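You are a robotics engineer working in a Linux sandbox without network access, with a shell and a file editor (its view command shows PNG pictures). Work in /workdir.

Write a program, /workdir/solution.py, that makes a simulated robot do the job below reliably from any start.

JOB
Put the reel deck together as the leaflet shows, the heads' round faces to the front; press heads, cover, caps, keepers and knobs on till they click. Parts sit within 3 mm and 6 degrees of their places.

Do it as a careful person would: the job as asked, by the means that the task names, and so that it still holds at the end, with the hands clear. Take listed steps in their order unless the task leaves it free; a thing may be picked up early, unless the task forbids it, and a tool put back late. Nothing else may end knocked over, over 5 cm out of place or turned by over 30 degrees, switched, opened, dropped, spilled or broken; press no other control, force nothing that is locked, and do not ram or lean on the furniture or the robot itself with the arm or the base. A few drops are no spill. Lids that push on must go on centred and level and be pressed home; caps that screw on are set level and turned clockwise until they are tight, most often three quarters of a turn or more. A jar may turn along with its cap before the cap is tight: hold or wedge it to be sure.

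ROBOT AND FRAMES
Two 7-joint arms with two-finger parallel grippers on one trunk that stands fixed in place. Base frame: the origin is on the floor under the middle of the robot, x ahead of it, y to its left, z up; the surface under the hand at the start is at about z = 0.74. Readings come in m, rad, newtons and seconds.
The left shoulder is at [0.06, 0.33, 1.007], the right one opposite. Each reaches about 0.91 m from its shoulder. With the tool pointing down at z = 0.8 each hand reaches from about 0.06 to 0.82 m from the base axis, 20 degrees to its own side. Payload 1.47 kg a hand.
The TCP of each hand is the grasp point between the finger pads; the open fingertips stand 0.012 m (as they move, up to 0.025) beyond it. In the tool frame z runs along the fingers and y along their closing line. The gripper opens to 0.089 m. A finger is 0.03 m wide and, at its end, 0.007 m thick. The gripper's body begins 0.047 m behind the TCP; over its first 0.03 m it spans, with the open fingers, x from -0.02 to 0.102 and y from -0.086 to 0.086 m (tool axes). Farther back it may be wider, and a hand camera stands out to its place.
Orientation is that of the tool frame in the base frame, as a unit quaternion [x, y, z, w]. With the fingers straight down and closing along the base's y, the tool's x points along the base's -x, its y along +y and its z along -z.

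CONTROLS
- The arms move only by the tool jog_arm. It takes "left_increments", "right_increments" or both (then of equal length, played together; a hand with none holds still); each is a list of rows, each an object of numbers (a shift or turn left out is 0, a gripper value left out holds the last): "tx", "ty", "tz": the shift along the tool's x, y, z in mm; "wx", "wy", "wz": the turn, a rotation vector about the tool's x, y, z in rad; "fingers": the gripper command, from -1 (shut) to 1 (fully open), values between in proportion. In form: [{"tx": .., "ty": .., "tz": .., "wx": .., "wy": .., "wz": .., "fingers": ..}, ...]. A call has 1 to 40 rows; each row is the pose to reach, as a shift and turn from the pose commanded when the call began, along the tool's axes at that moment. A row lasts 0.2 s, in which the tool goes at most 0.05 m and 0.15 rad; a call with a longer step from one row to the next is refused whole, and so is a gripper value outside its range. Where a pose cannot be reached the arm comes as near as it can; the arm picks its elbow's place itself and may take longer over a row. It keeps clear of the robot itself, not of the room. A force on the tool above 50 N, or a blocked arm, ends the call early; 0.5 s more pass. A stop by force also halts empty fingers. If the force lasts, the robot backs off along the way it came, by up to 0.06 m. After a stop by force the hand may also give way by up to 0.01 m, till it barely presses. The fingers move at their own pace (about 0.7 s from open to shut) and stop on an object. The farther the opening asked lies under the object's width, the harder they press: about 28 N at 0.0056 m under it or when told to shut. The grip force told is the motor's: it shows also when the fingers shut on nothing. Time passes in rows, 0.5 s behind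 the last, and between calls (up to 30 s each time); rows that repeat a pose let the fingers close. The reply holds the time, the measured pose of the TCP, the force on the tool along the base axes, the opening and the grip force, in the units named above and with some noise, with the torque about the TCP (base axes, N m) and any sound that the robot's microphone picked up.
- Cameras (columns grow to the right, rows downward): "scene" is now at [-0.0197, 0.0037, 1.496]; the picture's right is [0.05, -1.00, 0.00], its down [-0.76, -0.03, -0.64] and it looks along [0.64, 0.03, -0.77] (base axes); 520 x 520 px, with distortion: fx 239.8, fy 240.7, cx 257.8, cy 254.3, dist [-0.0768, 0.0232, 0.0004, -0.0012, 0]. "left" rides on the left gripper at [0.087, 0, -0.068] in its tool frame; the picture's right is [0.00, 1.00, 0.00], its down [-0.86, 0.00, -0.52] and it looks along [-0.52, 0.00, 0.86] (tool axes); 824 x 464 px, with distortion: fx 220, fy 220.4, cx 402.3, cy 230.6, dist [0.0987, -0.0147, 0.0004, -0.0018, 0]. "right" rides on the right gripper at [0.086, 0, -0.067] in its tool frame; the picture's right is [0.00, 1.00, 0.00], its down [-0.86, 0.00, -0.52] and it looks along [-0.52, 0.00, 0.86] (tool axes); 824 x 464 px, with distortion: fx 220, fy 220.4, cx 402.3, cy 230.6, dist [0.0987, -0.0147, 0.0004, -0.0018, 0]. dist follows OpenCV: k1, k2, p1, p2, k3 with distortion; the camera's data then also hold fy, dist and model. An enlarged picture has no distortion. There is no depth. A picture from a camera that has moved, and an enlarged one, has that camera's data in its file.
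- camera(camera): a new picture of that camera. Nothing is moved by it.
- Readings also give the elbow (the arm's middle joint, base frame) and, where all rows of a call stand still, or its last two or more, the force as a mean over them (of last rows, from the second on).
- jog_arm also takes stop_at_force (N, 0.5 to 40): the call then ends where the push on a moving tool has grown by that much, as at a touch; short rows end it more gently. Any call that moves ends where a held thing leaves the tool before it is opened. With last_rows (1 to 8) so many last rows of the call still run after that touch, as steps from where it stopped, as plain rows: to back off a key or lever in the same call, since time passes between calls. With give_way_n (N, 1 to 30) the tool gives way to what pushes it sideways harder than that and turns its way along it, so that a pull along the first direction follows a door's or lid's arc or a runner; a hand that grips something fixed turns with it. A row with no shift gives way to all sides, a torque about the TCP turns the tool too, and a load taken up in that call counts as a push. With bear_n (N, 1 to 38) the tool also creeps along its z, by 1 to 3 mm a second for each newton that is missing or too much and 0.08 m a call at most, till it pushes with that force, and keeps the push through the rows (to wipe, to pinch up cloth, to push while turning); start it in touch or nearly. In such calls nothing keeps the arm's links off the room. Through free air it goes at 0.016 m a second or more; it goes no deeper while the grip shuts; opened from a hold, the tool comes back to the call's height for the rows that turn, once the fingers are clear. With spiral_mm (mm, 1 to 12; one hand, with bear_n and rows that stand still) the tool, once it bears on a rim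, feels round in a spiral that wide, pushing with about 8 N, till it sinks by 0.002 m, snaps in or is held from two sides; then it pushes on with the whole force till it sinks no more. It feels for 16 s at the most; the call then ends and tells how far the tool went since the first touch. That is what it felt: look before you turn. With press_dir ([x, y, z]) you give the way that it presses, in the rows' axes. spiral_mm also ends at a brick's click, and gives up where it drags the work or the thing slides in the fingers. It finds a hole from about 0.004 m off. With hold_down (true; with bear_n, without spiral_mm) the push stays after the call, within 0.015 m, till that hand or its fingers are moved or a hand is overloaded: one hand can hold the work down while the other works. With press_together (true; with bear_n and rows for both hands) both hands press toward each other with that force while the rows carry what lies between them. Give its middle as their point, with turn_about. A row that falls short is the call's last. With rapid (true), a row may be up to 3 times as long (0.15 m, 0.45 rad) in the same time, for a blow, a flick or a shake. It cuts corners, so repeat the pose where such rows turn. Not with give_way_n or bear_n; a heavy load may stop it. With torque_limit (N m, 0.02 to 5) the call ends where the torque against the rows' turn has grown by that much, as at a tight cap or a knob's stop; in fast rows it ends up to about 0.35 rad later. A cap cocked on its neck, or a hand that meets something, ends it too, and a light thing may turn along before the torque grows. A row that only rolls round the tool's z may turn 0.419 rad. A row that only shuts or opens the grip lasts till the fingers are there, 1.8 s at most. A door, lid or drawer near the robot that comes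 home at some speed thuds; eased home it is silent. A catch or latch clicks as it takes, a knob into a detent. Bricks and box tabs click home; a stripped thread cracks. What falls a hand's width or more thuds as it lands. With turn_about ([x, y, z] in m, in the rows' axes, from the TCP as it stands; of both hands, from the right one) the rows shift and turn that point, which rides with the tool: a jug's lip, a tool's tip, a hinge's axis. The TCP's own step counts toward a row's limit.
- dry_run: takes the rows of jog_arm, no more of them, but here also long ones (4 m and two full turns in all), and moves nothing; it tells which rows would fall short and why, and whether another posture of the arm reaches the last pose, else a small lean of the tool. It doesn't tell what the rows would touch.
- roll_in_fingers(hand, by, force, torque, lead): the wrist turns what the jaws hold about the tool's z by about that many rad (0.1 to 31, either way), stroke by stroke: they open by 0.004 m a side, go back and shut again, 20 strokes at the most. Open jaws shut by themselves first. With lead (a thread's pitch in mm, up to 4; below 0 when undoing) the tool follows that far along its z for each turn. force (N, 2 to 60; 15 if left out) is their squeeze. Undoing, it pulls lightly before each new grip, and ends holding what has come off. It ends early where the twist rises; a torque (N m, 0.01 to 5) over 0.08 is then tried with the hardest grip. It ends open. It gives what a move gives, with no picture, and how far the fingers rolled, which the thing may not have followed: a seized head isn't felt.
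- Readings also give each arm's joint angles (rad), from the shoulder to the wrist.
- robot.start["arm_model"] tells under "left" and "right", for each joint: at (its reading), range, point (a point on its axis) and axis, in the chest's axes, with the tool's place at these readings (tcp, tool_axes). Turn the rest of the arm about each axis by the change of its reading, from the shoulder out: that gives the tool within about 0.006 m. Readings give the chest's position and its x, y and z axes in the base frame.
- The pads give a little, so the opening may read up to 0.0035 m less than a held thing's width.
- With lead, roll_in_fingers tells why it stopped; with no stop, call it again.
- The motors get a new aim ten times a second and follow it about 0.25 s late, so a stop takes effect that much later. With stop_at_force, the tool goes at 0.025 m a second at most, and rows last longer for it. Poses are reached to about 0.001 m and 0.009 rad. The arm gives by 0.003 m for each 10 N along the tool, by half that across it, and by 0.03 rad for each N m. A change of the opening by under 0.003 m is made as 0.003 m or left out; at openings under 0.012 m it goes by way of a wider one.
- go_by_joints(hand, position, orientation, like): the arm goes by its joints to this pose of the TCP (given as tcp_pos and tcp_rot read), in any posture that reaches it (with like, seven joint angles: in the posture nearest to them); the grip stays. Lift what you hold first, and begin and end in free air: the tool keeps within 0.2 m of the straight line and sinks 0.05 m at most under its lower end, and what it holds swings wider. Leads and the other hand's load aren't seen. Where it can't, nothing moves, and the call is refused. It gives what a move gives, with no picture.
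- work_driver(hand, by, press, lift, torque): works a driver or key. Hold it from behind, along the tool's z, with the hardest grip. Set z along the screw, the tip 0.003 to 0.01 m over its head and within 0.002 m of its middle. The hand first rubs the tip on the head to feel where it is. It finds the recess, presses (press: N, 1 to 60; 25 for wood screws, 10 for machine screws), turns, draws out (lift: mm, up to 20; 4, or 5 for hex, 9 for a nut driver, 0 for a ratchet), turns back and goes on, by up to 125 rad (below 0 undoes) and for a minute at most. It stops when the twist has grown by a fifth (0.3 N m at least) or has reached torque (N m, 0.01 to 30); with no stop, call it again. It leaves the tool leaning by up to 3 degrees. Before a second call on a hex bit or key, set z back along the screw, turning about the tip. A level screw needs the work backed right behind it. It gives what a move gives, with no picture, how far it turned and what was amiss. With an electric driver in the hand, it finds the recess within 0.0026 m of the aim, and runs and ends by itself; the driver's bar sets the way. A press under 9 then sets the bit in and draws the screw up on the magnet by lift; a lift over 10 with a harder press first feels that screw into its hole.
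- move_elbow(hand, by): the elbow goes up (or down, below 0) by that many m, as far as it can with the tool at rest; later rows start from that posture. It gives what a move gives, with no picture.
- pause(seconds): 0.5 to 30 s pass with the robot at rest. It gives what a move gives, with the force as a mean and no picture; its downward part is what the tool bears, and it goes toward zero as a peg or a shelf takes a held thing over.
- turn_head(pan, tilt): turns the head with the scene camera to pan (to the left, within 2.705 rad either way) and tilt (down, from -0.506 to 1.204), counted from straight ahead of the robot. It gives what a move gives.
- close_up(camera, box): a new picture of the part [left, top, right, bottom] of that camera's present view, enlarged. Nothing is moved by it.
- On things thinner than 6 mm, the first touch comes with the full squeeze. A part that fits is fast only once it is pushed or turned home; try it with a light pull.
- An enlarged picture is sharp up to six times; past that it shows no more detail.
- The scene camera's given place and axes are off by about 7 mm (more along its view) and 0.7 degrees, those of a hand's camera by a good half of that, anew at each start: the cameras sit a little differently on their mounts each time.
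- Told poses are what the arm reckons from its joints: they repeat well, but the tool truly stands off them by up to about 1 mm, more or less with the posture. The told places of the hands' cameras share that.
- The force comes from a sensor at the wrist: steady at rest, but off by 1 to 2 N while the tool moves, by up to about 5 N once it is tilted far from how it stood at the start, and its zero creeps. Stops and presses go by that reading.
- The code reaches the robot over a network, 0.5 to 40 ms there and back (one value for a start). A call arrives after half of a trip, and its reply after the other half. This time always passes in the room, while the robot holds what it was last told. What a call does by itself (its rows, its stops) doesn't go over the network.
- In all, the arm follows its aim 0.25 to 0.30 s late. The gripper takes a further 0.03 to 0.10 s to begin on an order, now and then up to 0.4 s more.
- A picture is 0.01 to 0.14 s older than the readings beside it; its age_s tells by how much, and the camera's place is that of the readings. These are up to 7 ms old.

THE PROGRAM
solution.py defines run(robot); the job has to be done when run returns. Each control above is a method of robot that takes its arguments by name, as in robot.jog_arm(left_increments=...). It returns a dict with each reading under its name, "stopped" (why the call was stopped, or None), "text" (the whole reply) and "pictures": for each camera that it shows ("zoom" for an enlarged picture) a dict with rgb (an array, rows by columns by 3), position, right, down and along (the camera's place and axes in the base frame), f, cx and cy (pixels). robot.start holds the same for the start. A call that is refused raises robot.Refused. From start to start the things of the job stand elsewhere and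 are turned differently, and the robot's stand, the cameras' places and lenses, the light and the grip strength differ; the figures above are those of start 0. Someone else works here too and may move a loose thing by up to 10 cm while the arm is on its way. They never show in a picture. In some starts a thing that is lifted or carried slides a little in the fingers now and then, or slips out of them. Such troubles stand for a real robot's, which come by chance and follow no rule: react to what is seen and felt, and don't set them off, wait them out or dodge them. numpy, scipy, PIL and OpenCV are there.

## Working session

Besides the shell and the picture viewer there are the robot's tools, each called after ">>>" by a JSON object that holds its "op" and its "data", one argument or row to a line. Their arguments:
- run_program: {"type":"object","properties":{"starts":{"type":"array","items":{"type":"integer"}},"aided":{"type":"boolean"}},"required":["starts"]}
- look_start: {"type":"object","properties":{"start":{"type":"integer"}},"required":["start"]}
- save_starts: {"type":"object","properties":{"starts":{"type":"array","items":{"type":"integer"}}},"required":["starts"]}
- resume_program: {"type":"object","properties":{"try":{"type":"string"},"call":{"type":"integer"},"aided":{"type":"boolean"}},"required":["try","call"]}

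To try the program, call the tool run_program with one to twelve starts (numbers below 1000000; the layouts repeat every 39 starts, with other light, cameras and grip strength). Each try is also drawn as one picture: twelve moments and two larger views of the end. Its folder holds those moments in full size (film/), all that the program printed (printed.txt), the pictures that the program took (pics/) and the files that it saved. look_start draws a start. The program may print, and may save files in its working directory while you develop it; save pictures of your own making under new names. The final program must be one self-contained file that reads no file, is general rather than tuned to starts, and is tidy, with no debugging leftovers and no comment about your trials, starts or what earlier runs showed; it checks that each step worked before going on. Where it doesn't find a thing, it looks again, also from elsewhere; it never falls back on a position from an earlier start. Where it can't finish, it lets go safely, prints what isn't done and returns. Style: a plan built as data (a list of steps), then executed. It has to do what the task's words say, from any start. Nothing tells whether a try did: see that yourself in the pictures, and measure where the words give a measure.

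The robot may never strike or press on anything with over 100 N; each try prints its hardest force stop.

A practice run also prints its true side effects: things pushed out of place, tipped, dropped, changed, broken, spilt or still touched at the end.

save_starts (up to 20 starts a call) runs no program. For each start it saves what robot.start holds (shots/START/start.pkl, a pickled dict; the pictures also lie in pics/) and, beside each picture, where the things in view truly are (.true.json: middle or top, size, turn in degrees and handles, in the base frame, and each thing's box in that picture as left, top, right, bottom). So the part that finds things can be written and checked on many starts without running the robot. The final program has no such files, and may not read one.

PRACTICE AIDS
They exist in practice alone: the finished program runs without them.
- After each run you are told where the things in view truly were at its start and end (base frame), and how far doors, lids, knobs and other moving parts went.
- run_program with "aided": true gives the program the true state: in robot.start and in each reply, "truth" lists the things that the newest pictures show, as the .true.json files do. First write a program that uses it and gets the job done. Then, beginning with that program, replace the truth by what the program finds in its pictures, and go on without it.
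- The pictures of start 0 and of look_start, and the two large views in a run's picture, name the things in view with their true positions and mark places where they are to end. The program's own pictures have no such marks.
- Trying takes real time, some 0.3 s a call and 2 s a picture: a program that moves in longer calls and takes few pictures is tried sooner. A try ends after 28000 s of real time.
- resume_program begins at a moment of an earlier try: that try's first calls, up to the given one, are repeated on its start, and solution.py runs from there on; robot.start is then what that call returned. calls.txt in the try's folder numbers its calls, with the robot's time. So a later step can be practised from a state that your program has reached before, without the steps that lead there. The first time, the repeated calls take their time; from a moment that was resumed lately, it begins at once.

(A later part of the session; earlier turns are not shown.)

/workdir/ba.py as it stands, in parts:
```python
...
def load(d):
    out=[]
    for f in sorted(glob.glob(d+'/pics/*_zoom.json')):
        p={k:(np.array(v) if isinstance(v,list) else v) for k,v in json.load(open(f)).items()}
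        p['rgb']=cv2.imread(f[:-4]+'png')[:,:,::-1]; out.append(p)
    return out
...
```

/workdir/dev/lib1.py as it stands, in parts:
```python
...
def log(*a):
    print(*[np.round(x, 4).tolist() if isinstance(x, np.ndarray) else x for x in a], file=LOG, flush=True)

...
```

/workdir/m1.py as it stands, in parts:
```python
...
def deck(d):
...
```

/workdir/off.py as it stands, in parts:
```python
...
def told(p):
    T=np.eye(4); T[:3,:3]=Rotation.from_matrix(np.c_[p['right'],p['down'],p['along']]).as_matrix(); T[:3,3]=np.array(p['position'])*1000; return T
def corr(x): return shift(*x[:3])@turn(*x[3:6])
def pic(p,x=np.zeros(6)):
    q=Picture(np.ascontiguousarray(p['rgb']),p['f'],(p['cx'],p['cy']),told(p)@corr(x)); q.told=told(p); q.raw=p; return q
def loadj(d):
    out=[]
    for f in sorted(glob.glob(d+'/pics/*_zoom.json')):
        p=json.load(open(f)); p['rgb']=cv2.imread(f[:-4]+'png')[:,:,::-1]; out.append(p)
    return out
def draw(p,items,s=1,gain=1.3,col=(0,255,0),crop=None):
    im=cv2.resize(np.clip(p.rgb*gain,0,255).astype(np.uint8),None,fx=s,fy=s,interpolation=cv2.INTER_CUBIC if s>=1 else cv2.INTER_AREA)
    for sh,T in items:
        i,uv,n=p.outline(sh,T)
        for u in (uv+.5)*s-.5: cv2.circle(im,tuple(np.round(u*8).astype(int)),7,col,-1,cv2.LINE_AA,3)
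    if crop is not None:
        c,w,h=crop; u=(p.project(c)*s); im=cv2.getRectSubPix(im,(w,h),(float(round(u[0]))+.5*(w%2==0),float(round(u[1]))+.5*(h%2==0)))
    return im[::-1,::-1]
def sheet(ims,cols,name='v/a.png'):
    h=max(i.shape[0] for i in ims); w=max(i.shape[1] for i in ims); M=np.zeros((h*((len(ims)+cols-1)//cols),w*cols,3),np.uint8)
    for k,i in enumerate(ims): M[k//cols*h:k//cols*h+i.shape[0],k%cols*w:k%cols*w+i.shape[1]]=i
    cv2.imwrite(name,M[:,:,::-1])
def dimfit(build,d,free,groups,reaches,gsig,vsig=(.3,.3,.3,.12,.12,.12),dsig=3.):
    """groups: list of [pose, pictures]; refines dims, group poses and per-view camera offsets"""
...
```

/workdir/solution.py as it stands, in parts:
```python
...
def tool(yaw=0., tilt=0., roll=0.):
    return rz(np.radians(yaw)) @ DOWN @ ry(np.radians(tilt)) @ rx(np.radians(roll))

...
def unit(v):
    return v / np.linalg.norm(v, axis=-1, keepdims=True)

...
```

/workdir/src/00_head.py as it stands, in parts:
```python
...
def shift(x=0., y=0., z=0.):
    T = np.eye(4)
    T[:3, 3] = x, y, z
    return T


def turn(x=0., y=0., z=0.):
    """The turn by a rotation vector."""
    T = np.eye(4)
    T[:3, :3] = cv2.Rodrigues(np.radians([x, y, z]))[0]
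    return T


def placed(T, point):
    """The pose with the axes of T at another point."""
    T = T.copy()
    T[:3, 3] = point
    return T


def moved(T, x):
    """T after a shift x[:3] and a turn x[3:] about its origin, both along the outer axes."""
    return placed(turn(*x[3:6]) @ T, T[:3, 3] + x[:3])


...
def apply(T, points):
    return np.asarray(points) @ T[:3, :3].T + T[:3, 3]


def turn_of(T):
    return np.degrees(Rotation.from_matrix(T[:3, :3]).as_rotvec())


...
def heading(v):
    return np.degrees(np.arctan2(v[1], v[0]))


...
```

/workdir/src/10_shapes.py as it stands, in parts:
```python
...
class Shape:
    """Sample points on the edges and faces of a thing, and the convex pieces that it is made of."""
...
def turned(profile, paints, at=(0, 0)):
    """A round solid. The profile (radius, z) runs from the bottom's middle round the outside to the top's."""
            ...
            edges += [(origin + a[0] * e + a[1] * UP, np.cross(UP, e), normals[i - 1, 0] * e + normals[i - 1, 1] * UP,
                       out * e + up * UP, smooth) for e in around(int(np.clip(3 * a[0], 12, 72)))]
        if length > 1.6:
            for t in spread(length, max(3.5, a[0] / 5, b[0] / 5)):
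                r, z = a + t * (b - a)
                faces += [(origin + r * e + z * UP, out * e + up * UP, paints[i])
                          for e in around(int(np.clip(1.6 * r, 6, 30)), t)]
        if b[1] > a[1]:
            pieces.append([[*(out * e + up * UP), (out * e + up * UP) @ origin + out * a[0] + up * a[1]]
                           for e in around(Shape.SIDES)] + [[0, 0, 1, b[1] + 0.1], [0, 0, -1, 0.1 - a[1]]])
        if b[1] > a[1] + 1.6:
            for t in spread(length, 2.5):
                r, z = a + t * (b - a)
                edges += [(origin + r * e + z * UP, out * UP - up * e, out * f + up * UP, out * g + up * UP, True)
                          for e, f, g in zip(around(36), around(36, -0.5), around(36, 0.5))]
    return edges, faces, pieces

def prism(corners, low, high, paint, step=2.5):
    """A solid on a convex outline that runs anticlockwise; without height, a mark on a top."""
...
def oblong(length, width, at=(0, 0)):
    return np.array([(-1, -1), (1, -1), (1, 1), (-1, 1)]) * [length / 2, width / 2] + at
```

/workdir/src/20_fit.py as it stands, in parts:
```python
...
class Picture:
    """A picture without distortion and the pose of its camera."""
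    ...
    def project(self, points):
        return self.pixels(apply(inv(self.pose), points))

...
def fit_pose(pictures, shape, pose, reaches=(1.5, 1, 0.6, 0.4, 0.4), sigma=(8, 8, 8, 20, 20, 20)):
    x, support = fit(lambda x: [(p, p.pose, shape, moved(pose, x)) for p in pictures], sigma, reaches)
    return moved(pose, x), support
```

```bash
cd /workdir; cat > m3.py <<'EOF'
from m1 import *
d,T0,_=pickle.load(open('cal2.pkl','rb')); XL,_=pickle.load(open('cal1.pkl','rb'))
d.update(pitch=36,sx=-57,spx=43,spy=75,spr=4,sph=50,spc=1.4,war=9,wah=2,gx=-44,gy=124,gr=3,gh=35,gbr=6,gbh=12,px=-82,py=-88,cx=-63,cy=-88,cr=3,ch=26,oy=62,obr=6,obh=18,orr=3,oh=30,kx=-89,ky=124,kr=3,kh=15,c=1)
L8=pickle.load(open('runs/008_start0/log.pkl','rb'))
A=[pic(p,XL) for p in loadj('runs/006_start0')]+[pic(p,XL) for p in L8 if p['hand']=='left' and p['tag']!='own']
G=[[T0,A]]
d,v=dimfit(deck,d,'pl pw barx barl barw sl sw sh hl hw'.split(),G,[.7,.5,.4,.3,.3],(1,1,1,.1,.1,.5))
T0=G[0][0]; print(T0[:3,3],turn_of(T0)); S=deck(d)
x,s=fit(lambda x:[(p,p.told@corr(XL+x[:6]),S,moved(T0,x[6:])) for p in A],[3]*3+[1]*3+[3,3,3,.2,.2,1],[1,.7,.5,.5]); XL=XL+x[:6]; print(XL,x,s)
B=[pic(p) for p in L8 if p['tag']=='cal']
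XR=np.zeros(6)
x,s=fit(lambda x:[(p,p.told@corr(XR+x[:6]),S,moved(T0,x[6:])) for p in B],[5]*3+[1]*3+[1,1,1,.2,.2,1],[8,6,5,4,3,2,1.5,1,.7,.5,.5]); XR=XR+x[:6]; print(XR,x,s)
pickle.dump((XL,XR,T0,d),open('cal3.pkl','wb'))
EOF
python3 m3.py
cat > m4.py <<'EOF'
from off import *
XL,XR,T0,_=pickle.load(open('cal3.pkl','rb'))
L=pickle.load(open('runs/007_start0/log.pkl','rb'))
def V(t): return [pic(p,XL if p['hand']=='left' else XR) for p in L if p['tag']==t]
def o(d): return type('o',(),d)
def guide(d):
    g=o(d); H=14; return Shape(turned([(0,0),(g.h,0),(g.R-g.c,0),(g.R,g.c),(g.R,g.f),(g.w,g.f2),(g.w,H-g.f2),(g.R,H-g.f),(g.R,H-g.c),(g.R-g.c,H),(g.h,H),(0,H)],'hole m m m m m m m m m hole'))
def pinch(d):
    g=o(d); H=14; return Shape(turned([(0,0),(g.R-g.c,0),(g.R,g.c),(g.R,H-g.c),(g.R-g.c,H),(g.b,H),(g.h,H),(0,H)],'k k k k k b hole'))
def capf(H):
  def f(d):
    g=o(d); return Shape(turned([(0,0),(g.R,0),(g.R,g.z1),(g.r2,g.z2),(g.r3,H),(0,H)],'k'))
  return f
def knob(d):
    g=o(d); H=19; return Shape(turned([(0,0),(g.R,0),(g.R,g.z1),(g.r2,g.z2),(g.r3,H),(g.r4,H),(0,H)],'k k k k k m'))
def platter(d):
    g=o(d); return Shape(turned([(0,0),(g.R-g.c,0),(g.R,g.c),(g.R,g.z1),(g.r2,g.z2),(g.r3,12),(g.h,12),(0,12)],'m m m m m k hole'))
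def reel(d):
    g=o(d); return Shape(turned([(0,0),(g.R,0),(g.R,g.t),(50,g.t),(50,g.z-g.t),(g.R,g.z-g.t),(g.R,g.z),(g.r,g.z),(g.r,23-g.c),(g.r-g.c,23),(g.h,23),(0,23)],'m m m m m m m k k k hole'))
def head(d):
    g=o(d); P=[(g.b,-10),(g.b,10),(g.x1,10),(g.x2,g.y2),(g.x3,0),(g.x2,-g.y2),(g.x1,-10)]
    return Shape(prism(P,g.z0,g.z1,'m'),prism(P,g.z1,28,'c'),prism(oblong(g.pl,g.pw,(g.px,0)),0,g.z0,'b'))
def cover(d):
    g=o(d); return Shape(prism(oblong(g.W,g.L),g.z0,g.z1,'g',4),*[turned([(0,0),(g.r,0),(g.r,g.z0),(0,g.z0)],'g',(g.fx,k*62)) for k in(1,-1)])
J=[(guide,dict(h=3.3,R=11,c=.6,f=2,f2=3,w=9),[('guide roller3',shift(487,416,749))]),
(pinch,dict(R=14,c=1,b=6.7,h=3.3),[('pinch roller7',shift(478,231,749))]),
(capf(19),dict(R=11,z1=12,r2=9.3,z2=17.5,r3=8.3),[('reel keeper8',shift(591,270,749))]),
(capf(13),dict(R=7.5,z1=8,r2=7,z2=12,r3=6),[('roller cap12',shift(499,332,749))]),
(knob,dict(R=11.3,z1=11,r2=10.5,z2=17.7,r3=9.5,r4=8.5),[('black knob9',shift(514,295,749))]),
(platter,dict(R=26,c=.6,z1=10.3,r2=25.2,z2=11,r3=24.2,h=4.3),[('reel platter1',shift(656,218,749))]),
(reel,dict(R=63.5,t=1.2,z=11,r=16,c=1,h=4.3),[('full reel2',shift(645,369,749))]),
(reel,dict(R=63.5,t=1.2,z=11,r=16,c=1,h=4.3),[('empty reel5',shift(652,-357,749))]),
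(head,dict(b=9,x1=-3,x2=-7.5,y2=5.5,x3=-9,z0=8,z1=23.5,pl=8,pw=12,px=0),[('play',shift(531,-277,751)),('rec',shift(550,-243,758)@turn(y=-90)@turn(z=0)@shift(z=-14)),('erase head15',shift(534,-384,758)@turn(z=-83)@turn(y=-90)@shift(z=-14))]),
(cover,dict(W=32,L=140,z0=15,z1=22,r=6,fx=0),[('cover',shift(448,-351,749)@turn(z=1))])]
J[8][2][1]=('rec',shift(550,-243,758)@turn(z=180)@turn(y=-90)@shift(z=-14))
ims=[]
for f,d,gs in J:
    G=[[T,V(t)] for t,T in gs]
    if f is head:
        for g in G[1:]:
            c=apply(g[0],[0,0,14]); r=[fit_pose(g[1],f(d),shift(*c)@turn(z=a)@shift(*-c)@g[0],(2,2,1.5,1,.7)) for a in (0,180)]; g[0]=max(r,key=lambda t:t[1])[0]
    d,v=dimfit(f,d,list(d),G,[2,1.5,1,1,.7,.5,.5,.4,.3,.3,.25],(2,2,.3,.2,.2,3) if f not in(head,cover) else (2,2,1,3,3,3),dsig=2)
    for T,ps in G:
        print('  ',gs[0][0],T[:3,3],turn_of(T))
        big=f in(reel,cover); ims.append(draw(ps[0],[(f(d),T)],.6 if big else 1 if f is platter else 1.3,crop=(apply(T,[0,0,10]),400,330)))
sheet(ims,4)
EOF
python3 m4.py
```

```text
support 0.52 {'pl': 214.95, 'pw': 292.68, 'barx': -73.51, 'barl': 5.84, 'barw': 20.75, 'sl': 17.69, 'sw': 20.71, 'sh': 8.67, 'hl': 8.82, 'hw': 12.75}
[590.5   14.88 795.19] [ 0.   -0.09 -0.6 ]
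[-0.74  3.64 -3.48  0.09  0.56 -0.39] [-0.32 -0.2   0.4  -0.04  0.11 -0.18  0.14  0.08 -0.28 -0.01  0.04  0.13] 0.49473359523950705
[-0.11  2.76 -9.9   0.22 -0.57  0.22] [-0.11  2.76 -9.9   0.22 -0.57  0.22 -0.23  0.91  0.42  0.08 -0.03  0.08] 0.4163258984125134
support 0.585 {'h': 3.17, 'R': 10.59, 'c': 0.02, 'f': 1.94, 'f2': 3.42, 'w': 9.44}
   guide roller3 [486.86 415.89 748.8 ] [ 0.01 -0.03  0.05]
support 0.742 {'R': 13.98, 'c': 0.52, 'b': 6.57, 'h': 3.21}
   pinch roller7 [478.26 230.66 748.78] [-0.   -0.03  0.09]
support 0.662 {'R': 10.95, 'z1': 11.87, 'r2': 9.07, 'z2': 17.71, 'r3': 8.02}
   reel keeper8 [591.47 269.86 748.87] [-0.   -0.02 -0.07]
support 0.505 {'R': 7.6, 'z1': 7.86, 'r2': 7.02, 'z2': 11.96, 'r3': 6.79}
   roller cap12 [500.01 332.3  748.95] [ 0.  -0.  -0.1]
support 0.781 {'R': 11.56, 'z1': 10.56, 'r2': 10.77, 'z2': 17.58, 'r3': 8.55, 'r4': 8.55}
   black knob9 [515.02 294.95 748.88] [-0.01 -0.04  0.02]
support 0.594 {'R': 25.79, 'c': 0.66, 'z1': 9.16, 'r2': 25.15, 'z2': 10.94, 'r3': 24.83, 'h': 4.18}
   reel platter1 [656.71 217.88 748.82] [ 0.05  0.02 -0.07]
support 0.539 {'R': 63.09, 't': 0.45, 'z': 11.02, 'r': 16.64, 'c': -0.02, 'h': 4.24}
   full reel2 [645.99 369.58 748.95] [ 0.03 -0.06 -0.  ]
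support 0.517 {'R': 63.27, 't': 0.86, 'z': 11.02, 'r': 16.99, 'c': 0.38, 'h': 4.19}
   empty reel5 [ 652.04 -356.36  749.17] [-0.05 -0.16  0.08]
support 0.518 {'b': 8.91, 'x1': -2.92, 'x2': -7.56, 'y2': 5.77, 'x3': -8.95, 'z0': 8.25, 'z1': 23.17, 'pl': 6.98, 'pw': 11.36, 'px': 0.2}
   play [ 531.69 -276.47  751.07] [ 1.   -0.17  0.07]
   play [ 535.66 -241.56  758.47] [126.92  -0.5  127.28]
   play [ 536.3  -397.39  758.19] [-64.88 -72.22 -64.65]
support 0.447 {'W': 30.4, 'L': 139.6, 'z0': 13.02, 'z1': 21.56, 'r': 6.33, 'fx': -0.09}
   cover [ 448.16 -350.78  748.81] [-0.14  0.57  1.24]
```

View /workdir/v/a.png

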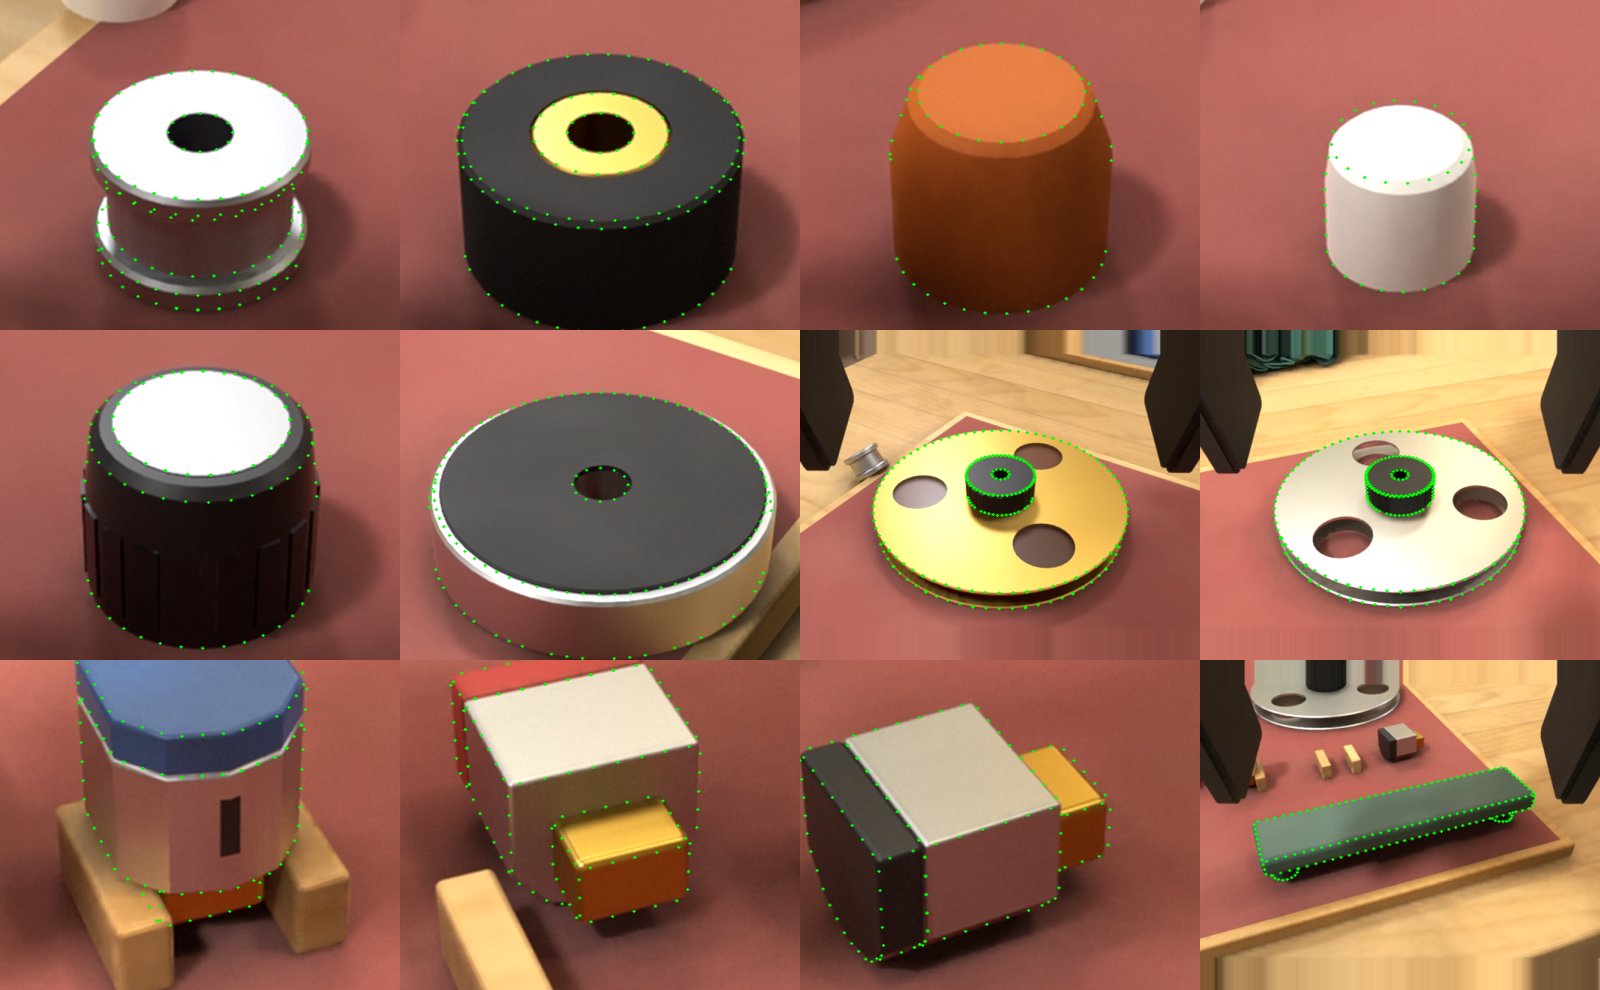

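```bash
cd /workdir
sed -i 's/(out \* e + up \* UP) @ origin + out \* a\[0\] + up \* a\[1\]\]/(out * e + up * UP) @ origin + 0.985 * out * a[0] + up * a[1]]/' src/10_shapes.py
cat > m5.py <<'EOF'
from off import *
XL,XR,T0,_=pickle.load(open('cal3.pkl','rb'))
L=pickle.load(open('runs/008_start0/log.pkl','rb'))
def P4(pr): T=np.eye(4); T[:3,:3]=pr[1]; T[:3,3]=pr[0]*1000; return T
def ortho(p,T,f,ur,vr,s=4):
    U,Vv=np.meshgrid(np.arange(*ur,1/s),np.arange(*vr,1/s)); P=f(U.ravel(),Vv.ravel())
    uv=p.project(apply(T,P)).astype(np.float32).reshape(*U.shape,2)
    im=cv2.remap(p.rgb,uv,None,cv2.INTER_CUBIC); im=(255*(im/255.)**.5).astype(np.uint8)
    for u in range(ur[0],ur[1],10):
        cv2.line(im,((u-ur[0])*s,0),((u-ur[0])*s,2000),(0,255,255) if u else (255,0,0),1) if u%20==0 else None
    for v in range(vr[0],vr[1],10):
        if v%20==0: cv2.line(im,(0,(v-vr[0])*s),(2000,(v-vr[0])*s),(0,255,255) if v else (255,0,0),1)
    return im
G=[p for p in L if p['tag']=='grip']
a=ortho(pic(G[3],XR),P4(G[3]['other']),lambda u,v:np.c_[u,0*u+10*np.sign(P4(G[3]['other'])[1,1])*-1,v],(-80,120),(-140,40),3)
b=ortho(pic(G[8],XR),P4(G[8]['other']),lambda u,v:np.c_[0*u+12,u,v],(-100,100),(-140,40),3)
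c=ortho(pic(G[5],XR),P4(G[5]['other']),lambda u,v:np.c_[0*u+12,u,v],(-100,100),(-140,40),3)
sheet([a,b,c],3)
EOF
python3 m5.py
```

```text
(no output)
```

View /workdir/v/a.png

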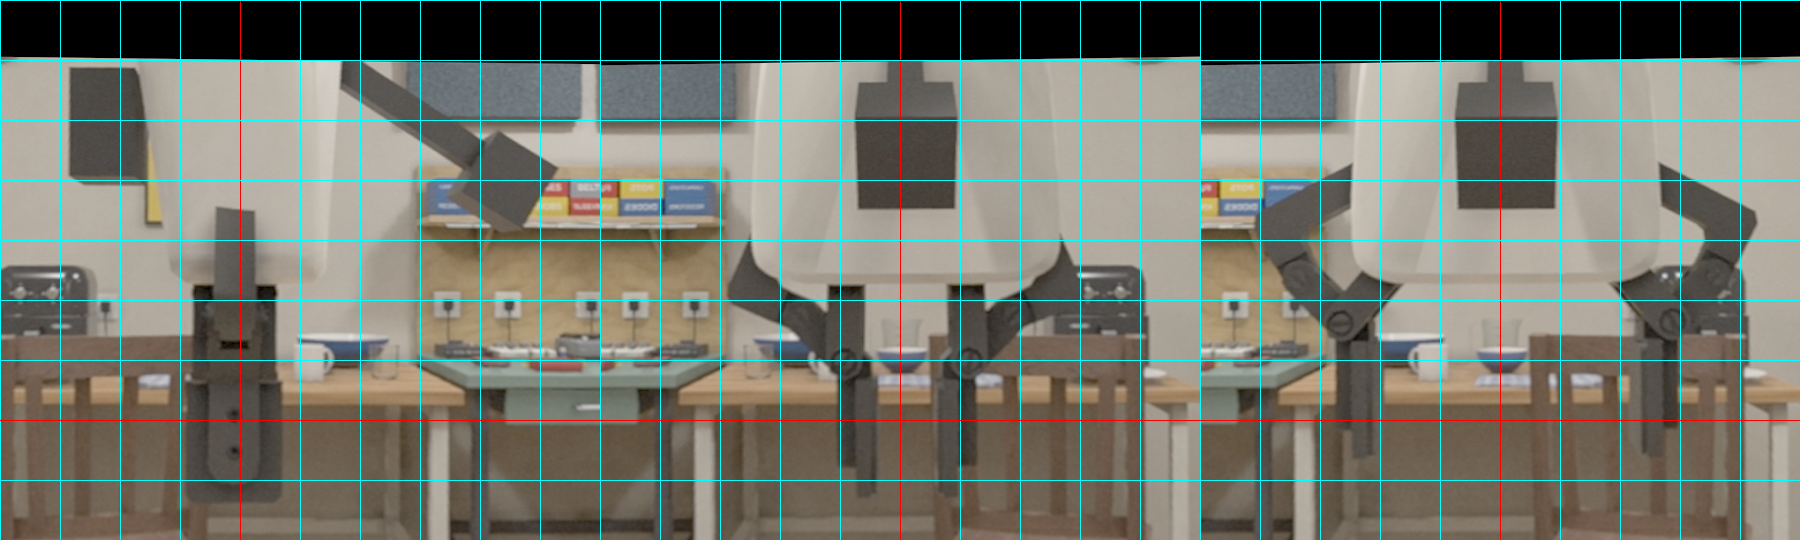

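```bash
cd /workdir
cat > src/30_parts.py <<'EOF'


# ---------------------------------------------------------------- the kit and the deck

TABLE, TRAY, DECK_TOP = 740., 749., 795.

# width and zone: across and along the part where it is gripped; bore: how far it slides on to its seat.
Part = namedtuple('Part', 'name shape height width zone bore round clicks')


def head(name, paint):
    outline = [(9, -10), (9, 10), (-3, 10), (-7.55, 5.75), (-9, 0), (-7.55, -5.75), (-3, -10)]
    shape = Shape(prism(oblong(7.4, 11.5), 0, 8.1, 'brass'), prism(outline, 8.1, 23.2, 'metal'),
                  prism(outline, 23.2, 28, paint))
    return Part(name, shape, 28, 20, (8, 28), 8, False, True)


def reel(name, paint):
    shape = Shape(turned([(0, 0), (63.4, 0), (63.4, 0.9), (50, 0.9)], paint),
                  turned([(0, 10.1), (63.4, 10.1), (63.4, 11), (46, 11), (22, 11), (16.9, 11), (16.9, 22.7),
                          (16.5, 23), (4.2, 23), (0, 23)], f'any any {paint} any any black black black black'))
    return Part(name, shape, 23, 34, (11, 23), 48, True, False)


ERASE, RECORD, PLAY = head('erase head', 'black'), head('record head', 'red'), head('play head', 'blue')
FULL, EMPTY = reel('full reel', 'brass'), reel('empty reel', 'metal')
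COVER = Part('head cover', Shape(prism(oblong(30.6, 139.8), 13, 21.7, 'green', 4), *[
    turned([(0, 0), (3.2, 0), (6.4, 0), (6.4, 13), (0, 13)], 'black green green green', (0, y)) for y in (-62, 62)]),
    22, 31, (13, 22), 12, False, True)
PINCH = Part('pinch roller', Shape(turned(
    [(0, 0), (3.2, 0), (6.6, 0), (13.4, 0), (14, 0.6), (14, 13.4), (13.4, 14), (6.6, 14), (3.2, 14), (0, 14)],
    'black brass black black black black black brass black')), 14, 28, (1, 13), 23, True, False)
GUIDE = Part('guide roller', Shape(turned(
    [(0, 0), (3.2, 0), (10.5, 0), (11, 0.5), (11, 2), (9.4, 3.3), (9.4, 10.7), (11, 12), (11, 13.5), (10.5, 14),
     (3.2, 14), (0, 14)], 'black ' + 'metal ' * 9 + 'black')), 14, 22, (1, 13), 23, True, False)
CAP = Part('roller cap', Shape(turned(
    [(0, 0), (3.2, 0), (7.5, 0), (7.5, 7.9), (7.05, 11.6), (6.15, 12.5), (0, 12.5)], 'any' + ' white' * 5)),
    12.5, 15, (0, 10), 9, True, True)
PLATTER = Part('reel platter', Shape(turned(
    [(0, 0), (4.2, 0), (25.4, 0), (26, 0.6), (26, 10.2), (25.3, 11), (24.6, 11), (24.6, 12), (4.2, 12), (0, 12)],
    'any metal metal metal metal metal black black any')), 12, 52, (1, 10), 48, True, False)
KEEPER = Part('reel keeper', Shape(turned(
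    [(0, 0), (4.2, 0), (11, 0), (11, 11.9), (9.1, 17.8), (8, 19), (0, 19)], 'any' + ' orange' * 5)),
    19, 22, (0, 13), 13, True, True)
KNOB = Part('black knob', Shape(turned(
    [(0, 0), (3.2, 0), (11.5, 0), (11.5, 10.6), (10.7, 17.5), (9.5, 18.8), (8.55, 19), (0, 19)],
    'black ' * 6 + 'metal')), 19, 23, (0, 13), 12, True, True)
KIT = (ERASE, RECORD, PLAY, COVER, PINCH, GUIDE, CAP, PLATTER, FULL, EMPTY, KEEPER, KNOB)


def post(at, radius, height, base, base_height, paint):
    nose = 0.35 * radius
    return turned([(0, 0), (base, 0), (base, base_height), (radius, base_height), (radius, height - nose),
                   (radius - nose, height), (0, height)], f'{paint} {paint} {paint} metal metal metal', at)


def bare_deck():
    """The deck about the middle of its plate; x runs to its back and y to its left."""
    solids = [prism(oblong(215, 292.7), 0, 0, 'white', 6), post((-82, -88), 3, 35, 6, 12, 'brass'),
              turned([(0, 0), (3, 0), (3, 25.4), (2.4, 26), (0, 26)], 'metal', (-63, -88))]
    for y, paint in ((36, 'black'), (0, 'red'), (-36, 'blue')):
        solids += [prism(oblong(5.85, 20.75, (-73.5, y)), 0, 0, paint),
                   prism(oblong(17.7, 20.7, (-57, y)), 0, 8.7, 'black'),
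                   prism(oblong(8.8, 12.75, (-57, y)), 8.7, 8.7, 'any')]
    for side in (1, -1):
        solids += [post((43, 75 * side), 4, 50, 9, 2, 'brass'), post((-44, 124 * side), 3, 35, 6, 12, 'brass'),
                   post((-57, 62 * side), 3, 30, 6, 18, 'metal'),
                   turned([(0, 3), (3, 3), (3, 14), (2, 15), (0, 15)], 'metal', (-89, 124 * side))]
    return Shape(*solids)


DECK = bare_deck()

# seat: where the part's foot ends, on the deck; entry: the height at which it meets its pin or socket.
Step = namedtuple('Step', 'part seat entry')
PLAN = [
    Step(ERASE, (-57, 36, 0.7), 8.7), Step(RECORD, (-57, 0, 0.7), 8.7), Step(PLAY, (-57, -36, 0.7), 8.7),
    Step(COVER, (-57, 0, 18), 30),
    Step(PINCH, (-82, -88, 12), 35), Step(GUIDE, (-44, 124, 12), 35), Step(GUIDE, (-44, -124, 12), 35),
    Step(CAP, (-82, -88, 26), 35), Step(CAP, (-44, 124, 26), 35), Step(CAP, (-44, -124, 26), 35),
    Step(PLATTER, (43, 75, 2), 50), Step(PLATTER, (43, -75, 2), 50),
    Step(FULL, (43, 75, 14), 50), Step(EMPTY, (43, -75, 14), 50),
    Step(KEEPER, (43, 75, 37), 50), Step(KEEPER, (43, -75, 37), 50),
    Step(KNOB, (-89, 124, 3), 15), Step(KNOB, (-89, -124, 3), 15),
]
EOF
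cat > src/40_arm.py <<'EOF'


# ---------------------------------------------------------------- the robot

def fingertip(width):
    """How far the fingertips stand beyond the TCP at an opening."""
    return np.sqrt(55 ** 2 - (width / 2 - 8.9) ** 2) - 30


def fingers(width):
    tip = fingertip(width)
    return Shape(*[solid for side in (1, -1) for solid in (
        prism(oblong(30.6, 6.6, (0, side * (width / 2 + 3.3))), tip - 40, tip, 'black', 3),
        prism(oblong(18, 6, (0, side * (width / 2 + 9.3))), tip - 40, tip - 8.5, 'black', 3))])


class Chain:
    """Forward and inverse kinematics of one arm, for many poses at once."""
    LEVER = 300.

    def __init__(self, model, chest):
        self.at = np.array(model['at'])
        self.low, self.high = np.array(model['range']).T
        self.point = apply(chest, 1000 * np.array(model['point']))
        self.axis = unit(np.array(model['axis'])) @ chest[:3, :3].T
        self.tcp = apply(chest, 1000 * np.array(model['tcp']))
        self.frame = chest[:3, :3] @ Rotation.from_matrix(np.array(model['tool_axes']).T).as_matrix()
        self.cross = np.array([np.cross(np.eye(3), a) for a in self.axis])

    def forward(self, q):
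        """The tool's poses, and the joints' places and axes."""
        R, t = np.tile(np.eye(3), (len(q), 1, 1)), np.zeros((len(q), 3))
        points, axes = np.zeros((2, len(q), 7, 3))
        for j, K in enumerate(self.cross):
            points[:, j], axes[:, j] = R @ self.point[j] + t, R @ self.axis[j]
            a = (q[:, j] - self.at[j])[:, None, None]
            R = R @ (np.eye(3) + np.sin(a) * K + (1 - np.cos(a)) * (K @ K))
            t = points[:, j] - R @ self.point[j]
        T = np.tile(np.eye(4), (len(q), 1, 1))
        T[:, :3, :3], T[:, :3, 3] = R @ self.frame, R @ self.tcp + t
        return T, points, axes

    def error(self, goals, T):
        twist = Rotation.from_matrix(goals[:, :3, :3] @ T[:, :3, :3].transpose(0, 2, 1), assume_valid=True)
        return np.c_[(goals - T)[:, :3, 3] / self.LEVER, twist.as_rotvec()]

    def refine(self, goals, q, steps=30):
        """Joint angles near q that reach the goals, and by how much they miss them."""
        q = np.array(np.broadcast_to(q, (len(goals), 7)))
        for i in range(steps):
            T, points, axes = self.forward(q)
            J = np.concatenate([np.cross(axes, T[:, None, :3, 3] - points) / self.LEVER, axes], 2)
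            pull = -q * [0, 0, 0.25, 0, 0.04, 0, 0]
            pull += 0.5 * (np.maximum(self.low + 0.3 - q, 0) - np.maximum(q - self.high + 0.3, 0))
            pull *= i < steps - 5
            rest = self.error(goals, T) - (pull[:, None] @ J)[:, 0]
            dq = pull + (J @ np.linalg.solve(J.transpose(0, 2, 1) @ J + 3e-3 * np.eye(6), rest[..., None]))[..., 0]
            dq /= np.maximum(1, np.abs(dq).max(1, keepdims=True) / 0.4)
            q = np.clip(q + dq, self.low + 0.03, self.high - 0.03)
        return q, self.LEVER * np.linalg.norm(self.error(goals, self.forward(q)[0]), axis=1)

    def strain(self, q, miss):
        """How awkward a posture is: a stretched or swung elbow, a joint near its stop, a straight wrist."""
        room = np.minimum(q - self.low, self.high - q).min(1)
        cost = (0.6 * np.abs(q[:, 2]) + 0.15 * np.abs(q[:, 4]) + 4 * np.maximum(0.45 - room, 0)
                + 3 * np.maximum(1.0 - q[:, 3], 0) + 2 * np.maximum(0.35 - np.abs(q[:, 5]), 0))
        return np.where((miss < 0.5) & (room > 0.1) & (q[:, 3] > 0.62) & (np.abs(q[:, 2]) < 1.1), cost, np.inf)

    def solve(self, goals):
        """The easiest posture for each goal, and its strain (infinite when out of reach)."""
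        goals = np.reshape(goals, (-1, 4, 4))
        wrist = goals[:, :3, 3] - 150 * goals[:, :3, 2] - self.point[0]
        found = []
        for bend in (1.1, -0.5):
            q = np.tile([0, 0.3, 0, 1.7, 0, bend, 0], (len(goals), 1))
            q[:, 0] = np.arctan2(wrist[:, 1], wrist[:, 0]) * np.sign(self.axis[0, 2])
            T, _, axes = self.forward(q)
            a, b = T[:, :3, 2], goals[:, :3, 2]
            x = T[:, :3, 0] - (a + b) * ((T[:, :3, 0] * b).sum(1) / (1.001 + (a * b).sum(1)))[:, None]
            roll = np.arctan2((np.cross(x, goals[:, :3, 0]) * b).sum(1), (x * goals[:, :3, 0]).sum(1))
            q[:, 6] = roll * np.sign((axes[:, 6] * a).sum(1))
            q, miss = self.refine(goals, q)
            found.append((q, self.strain(q, miss)))
        (first, one), (second, other) = found
        return np.where((one <= other)[:, None], first, second), np.minimum(one, other)


class Camera:
    """Takes enlarged pictures; `fix` is the camera's true pose in its told one."""

    def __init__(self, rig, name):
        self.rig, self.name, self.fix = rig, name, np.eye(4)
        self.lens = rig.robot.start['pictures'].get(name) or rig.robot.camera(camera=name)['pictures'][name]
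        self.size = np.array(self.lens['rgb'].shape[1::-1])
        self.white = np.ones(3)

    @staticmethod
    def told(shot):
        T = shift(*1000 * np.array(shot['position']))
        T[:3, :3] = Rotation.from_matrix(np.c_[shot['right'], shot['down'], shot['along']]).as_matrix()
        return T

    def take(self, told, points):
        """A picture just wide enough for the points, from a camera told to be at a pose."""
        lens, local = self.lens, apply(inv(told @ self.fix), points)
        local[:, 2] = np.maximum(local[:, 2], 0.4 * np.linalg.norm(local[:, :2], axis=1))
        K = np.array([[lens['f'], 0, lens['cx']], [0, lens.get('fy', lens['f']), lens['cy']], [0, 0, 1]])
        uv = cv2.projectPoints(local, np.zeros(3), np.zeros(3), K, np.array(lens.get('dist', [0] * 5), float))[0][:, 0]
        uv = np.clip(uv, 0, self.size)
        half = self.size / 2 * np.clip((np.ptp(uv, axis=0) / self.size).max(), 1 / 6, 0.9)
        middle = np.clip((uv.min(0) + uv.max(0)) / 2, half, self.size - half)
        box = [int(round(v)) for v in (*middle - half, *middle + half)]
        shot = self.rig.call('close_up', camera=self.name, box=box)['pictures']['zoom']
        picture = Picture(shot['rgb'], shot['f'], (shot['cx'], shot['cy']), self.told(shot) @ self.fix)
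        picture.told, picture.camera = self.told(shot), self
        return picture


class Arm:
    """One arm with its gripper and its camera."""

    def __init__(self, rig, side):
        self.rig, self.side, self.sign = rig, side, 1 if side == 'left' else -1
        chest = shift(*1000 * np.array(rig.state['chest position']))
        chest[:3, :3] = np.array(rig.state['chest axes']).T
        self.chain = Chain(rig.state['arm_model'][side], chest)
        self.camera = Camera(rig, side)
        self.mount = inv(self.pose) @ Camera.told(self.camera.lens)

    def reading(self, name):
        return np.array(self.rig.state[f'{self.side}_{name}'], float)

    @property
    def pose(self):
        T = shift(*1000 * self.reading('tcp_pos'))
        T[:3, :3] = Rotation.from_quat(self.reading('tcp_rot')).as_matrix()
        return T

    @property
    def joints(self):
        return self.reading('joint angles')

    @property
    def width(self):
        return 1000 * float(self.reading('width'))

    def rows(self, path, step, rest):
        rows, back, last = [], inv(self.pose), self.pose
        for goal in path:
            x = np.r_[goal[:3, 3] - last[:3, 3], turn_of(goal @ inv(last))]
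            n = int(max(1, np.ceil(np.linalg.norm(x[:3]) / step), np.ceil(np.linalg.norm(x[3:]) / 7.5)))
            for k in range(1, n + 1):
                T = back @ moved(last, x * k / n)
                rows.append(dict(zip(('tx', 'ty', 'tz', 'wx', 'wy', 'wz'),
                                     np.r_[T[:3, 3], np.radians(turn_of(T))].tolist())))
            last = goal
        return rows + [dict(rows[-1]) for _ in range(rest)]

    def jog(self, *path, step=40., rest=0, width=None, **options):
        """Moves straight from pose to pose; gives the robot's reply."""
        rows = self.rows(path, step, rest)
        if width is not None:
            for row in rows:
                row['fingers'] = float(np.clip(width / 44.45 - 1, -1, 1))
        reply = self.rig.call('jog_arm', **{f'{self.side}_increments': rows[:40]}, **options)
        if len(rows) - rest > 40 and not reply['stopped']:
            return self.jog(path[-1], step=step, rest=rest, **options)
        return reply

    def grip(self, width):
        self.jog(self.pose, width=width)

    def swing_to(self, goal, joints):
        return self.rig.call('go_by_joints', hand=self.side, position=(goal[:3, 3] / 1000).tolist(),
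                             orientation=Rotation.from_matrix(goal[:3, :3]).as_quat().tolist(), like=joints.tolist())

    def look(self, points):
        picture = self.camera.take(self.pose @ self.mount, points)
        picture.hand = picture.told @ inv(self.mount)
        picture.hidden_by.append((fingers(self.width), picture.hand))
        return picture

    def facing(self, point, distance, axes, above=10.):
        """The tool's pose with these axes whose camera has a point so many degrees above its middle."""
        eye = self.mount @ self.camera.fix @ turn(x=above) @ shift(z=distance)
        return placed(axes, point - axes[:3, :3] @ eye[:3, 3])


class Rig:
    """The robot, with its latest readings."""

    def __init__(self, robot):
        self.robot, self.state = robot, dict(robot.start)
        self.arms = [Arm(self, side) for side in ('left', 'right')]
        self.scene = Camera(self, 'scene')

    def call(self, control, **arguments):
        reply = getattr(self.robot, control)(**arguments)
        self.state.update(reply)
        return reply


def around(point, radius):
    return np.asarray(point) + radius * np.r_[np.eye(3), -np.eye(3)]
EOF
cat > dev/dbg.py <<'EOF'


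import pickle, time
LOG = open('log.txt', 'w')
def fmt(x):
    if isinstance(x, np.ndarray): return str(np.round(x, 2).tolist())
    if isinstance(x, (float, np.floating)): return '%.2f' % x
    return str(x)
def log(*a): print(*map(fmt, a), file=LOG, flush=True)
def pz(T): return np.r_[T[:3, 3], turn_of(T)]
_call = Rig.call
STD = ('t', 'left_', 'right_', 'chest', 'head pan', 'right joints allow', 'left joints allow')
def call(self, control, **kw):
    try: r = _call(self, control, **kw)
    except Exception as e:
        log('   REFUSED', control, e); raise
    self.n = getattr(self, 'n', 0) + 1
    if 't' in r:
        h = kw.get('hand') or ('left' if 'left_increments' in kw else 'right')
        extra = [l for l in r['text'].split('\n') if not l.startswith(('t:',) + STD[1:])]
        log('   #%d' % self.n, r['t'], control[:3], h[0], {k: v for k, v in kw.items() if k in ('stop_at_force', 'bear_n', 'spiral_mm', 'give_way_n')} or '',
            np.array(r[h + '_tcp_pos']) * 1000, 'F', r[h + '_force'], 'w', r[h + '_width'] * 1000, r[h + '_finger_force'], ' | '.join(extra))
    return r
Rig.call = call
EOF
cat > dev/e4.py <<'EOF'

def fly(arm, T):
    q, c = arm.chain.solve(T); assert np.isfinite(c[0]), pz(T)
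    arm.swing_to(T, q[0])

def calibrate(rig, arm, deck):
    s = arm.sign; P = []
    pts = apply(deck, np.c_[oblong(200, 290), np.zeros(4)])
    for yaw, tilt in [(-160, 5), (-90, 10), (-20, 25), (50, 40), (100, 10)]:
        fly(arm, arm.facing(apply(deck, [-15, 0, 0]), 250, tool(s * yaw, tilt)))
        P.append(arm.look(pts))
    x, sup = fit(lambda x: [(p, p.told @ shift(*x[:3]) @ turn(*x[3:6]), DECK, moved(deck, x[6:])) for p in P], [6] * 3 + [1] * 3 + [2, 2, 1, .1, .1, 1], [8, 6, 5, 4, 3, 2, 1.5, 1, .7, .5, .5])
    log('cal', x, sup)
    arm.camera.fix = shift(*x[:3]) @ turn(*x[3:6]); return moved(deck, x[6:])

def place(rig, arm, deck, step, guess, yaw, yaw2, low, done):
    part = step.part; log('=====', part.name)
    G = shift(z=low + fingertip(part.width)) @ tool(0)
    pose = guess @ turn(z=0)
    def hand(pose, yaw): return placed(tool(yaw), apply(pose, G[:3, 3]))
    arm.jog(placed(arm.pose, [*arm.pose[:2, 3], 940]), width=part.width + 8)
    fly(arm, placed(tool(yaw), [*pose[:2, 3], 940]))
    arm.jog(shift(z=35) @ hand(pose, yaw), rest=1)
    p = arm.look(apply(pose, part.shape.point))
    pose, sup = fit_pose([p], part.shape, pose, (2.5, 2, 1.5, 1, .6, .4, .4), (3, 3, .2, .3, .3, 5)); log('seen', pz(pose), sup)
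    if not part.round: yaw += (heading(pose[:, 0]) - yaw + 45) % 90 - 45
    arm.jog(shift(z=12) @ hand(pose, yaw), hand(pose, yaw), step=12, rest=1)
    log('off', arm.pose[:3, 3] - hand(pose, yaw)[:3, 3])
    arm.grip(0)
    held = inv(arm.pose) @ pose
    arm.jog(placed(arm.pose, [*arm.pose[:2, 3], 940]))
    seat = deck @ shift(*step.seat)
    def goal(z, deck):
        s = deck @ shift(*step.seat[:2], z)
        T = s @ inv(held)
        if part.round: T = s @ turn(z=yaw2 - heading(T[:, 0])) @ inv(held)
        return T
    fly(arm, placed(goal(0, deck), [*goal(0, deck)[:2, 3], 940]))
    arm.jog(goal(step.entry + 6, deck), rest=1)
    p = arm.look(np.r_[around(apply(arm.pose @ held, [0, 0, 10]), 25), around(seat[:3, 3], 45), apply(arm.pose @ held, part.shape.point)])
    pose2, sup = fit_pose([p], part.shape, p.hand @ held, (2, 1.5, 1, .6, .4, .4, .3), (3, 3, 3, 3, 3, 3))
    log('in hand free', pz(inv(p.hand) @ pose2) - pz(held), sup)
    pose2, sup = fit_pose([p], part.shape, p.hand @ held, (2, 1.5, 1, .6, .4, .4, .3), (3, 3, .15, 1, 1, 3))
    log('in hand', (inv(p.hand) @ pose2)[:3, 3] - held[:3, 3], turn_of(pose2 @ inv(p.hand @ held)), sup)
    held = inv(p.hand) @ pose2
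    p.hidden_by += [(part.shape, pose2)] + done
    deck2, sup = fit_pose([p], DECK, deck, (1.5, 1, .6, .4, .3), (1, 1, .5, .1, .1, .3))
    log('deck', apply(deck2, step.seat) - apply(deck, step.seat), turn_of(deck2 @ inv(deck)), sup)
    arm.jog(goal(step.entry + 2, deck2), rest=1)
    log('off', arm.pose[:3, 3] - goal(step.entry + 2, deck2)[:3, 3])
    foot = lambda: apply(inv(deck2) @ arm.pose @ held, [0, 0, 0]) - step.seat
    r = arm.jog(goal(step.seat[2] - 2, deck2), step=3, stop_at_force=6); log('foot', foot())
    if foot()[2] > step.entry - step.seat[2] - 1.5:
        r = arm.jog(arm.pose, rest=2, bear_n=10, spiral_mm=2); log('foot', foot())
        r = arm.jog(goal(step.seat[2] - 2, deck2), step=3, stop_at_force=6); log('foot', foot())
    if part.clicks:
        for f in (10, 15, 20, 28):
            r = arm.jog(arm.pose, rest=4, bear_n=f); log('foot', foot())
            if 'click' in r['text']: break
    p = arm.look(around(apply(arm.pose @ held, [0, 0, 10]), 30))
    arm.grip(arm.width + 5)
    arm.jog(shift(z=35) @ arm.pose, rest=1)
    p = arm.look(np.r_[around(apply(seat, [0, 0, 10]), 30), apply(seat, part.shape.point)])
    p.hidden_by += done
    pose, sup = fit_pose([p], part.shape, deck2 @ shift(*step.seat), (3, 2, 1.5, 1, .6, .4, .4), (.2, .2, 5, 1, 1, 1)); log('ends', pz(inv(deck2) @ pose)[:3] - step.seat, sup)
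    done.append((part.shape, pose))

def run(robot):
    rig = Rig(robot); L, R = rig.arms
    park = lambda a: (a.jog(placed(a.pose, [*a.pose[:2, 3], max(960, a.pose[2, 3])])), fly(a, placed(tool(0), [300, 550 * a.sign, 1050])))
    deck = shift(590.5, 15, 795) @ turn(z=-.6); done = []
    park(L); dR = calibrate(rig, R, deck)
    place(rig, R, dR, PLAN[2], shift(531.5, -276.5, 751), 180, 180, 21, done)
    place(rig, R, dR, PLAN[3], shift(448, -351, 749) @ turn(z=1), 90, 90, 12, done)
    park(R); dL = calibrate(rig, L, deck)
    place(rig, L, dL, PLAN[5], shift(487, 416, 749), -90, -90, 1.5, done)
    place(rig, L, dL, PLAN[8], shift(500, 332, 749), -120, -90, 3, done)
    place(rig, L, dL, PLAN[10], shift(656.5, 218, 749), -90, -90, 2.5, done)
    place(rig, L, dL, PLAN[12], shift(646, 369.5, 749), -90, -90, 13, done)
    place(rig, L, dL, PLAN[14], shift(591.5, 270, 749), -90, -90, 4, done)
    place(rig, L, dL, PLAN[16], shift(515, 295, 749), 180, 180, 4, done)
EOF
cat src/[0-9]*.py dev/dbg.py dev/e4.py > solution.py; python3 -c "
import solution as s, pickle, numpy as np
class Rb: start=pickle.load(open('shots/0/start.pkl','rb'))
r=s.Rig(Rb()); 
for a in r.arms:
  for yaw, tilt in [(-160, 5), (-90, 10), (-20, 25), (50, 40), (100, 10)]:
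    q,c=a.chain.solve(a.facing(np.array([575,15,795]),250,s.tool(a.sign*yaw,tilt))); print(q.round(2),c)
"
```

```text
Traceback (most recent call last):
  File "<string>", line 7, in <module>
    q,c=a.chain.solve(a.facing(np.array([575,15,795]),250,s.tool(a.sign*yaw,tilt))); print(q.round(2),c)
        ~~~~~~~~~~~~~^^^^^^^^^^^^^^^^^^^^^^^^^^^^^^^^^^^^^^^^^^^^^^^^^^^^^^^^^^^^^^
  File "/workdir/solution.py", line 433, in solve
    q, miss = self.refine(goals, q)
              ~~~~~~~~~~~^^^^^^^^^^
  File "/workdir/solution.py", line 407, in refine
    rest = self.error(goals, T) - (pull[:, None] @ J)[:, 0]
           ~~~~~~~~~~^^^^^^^^^^
  File "/workdir/solution.py", line 395, in error
    twist = Rotation.from_matrix(goals[:, :3, :3] @ T[:, :3, :3].transpose(0, 2, 1), assume_valid=True)
  File "scipy/spatial/transform/_rotation.pyx", line 1014, in scipy.spatial.transform._rotation.Rotation.from_matrix
TypeError: from_matrix() got an unexpected keyword argument 'assume_valid'
```

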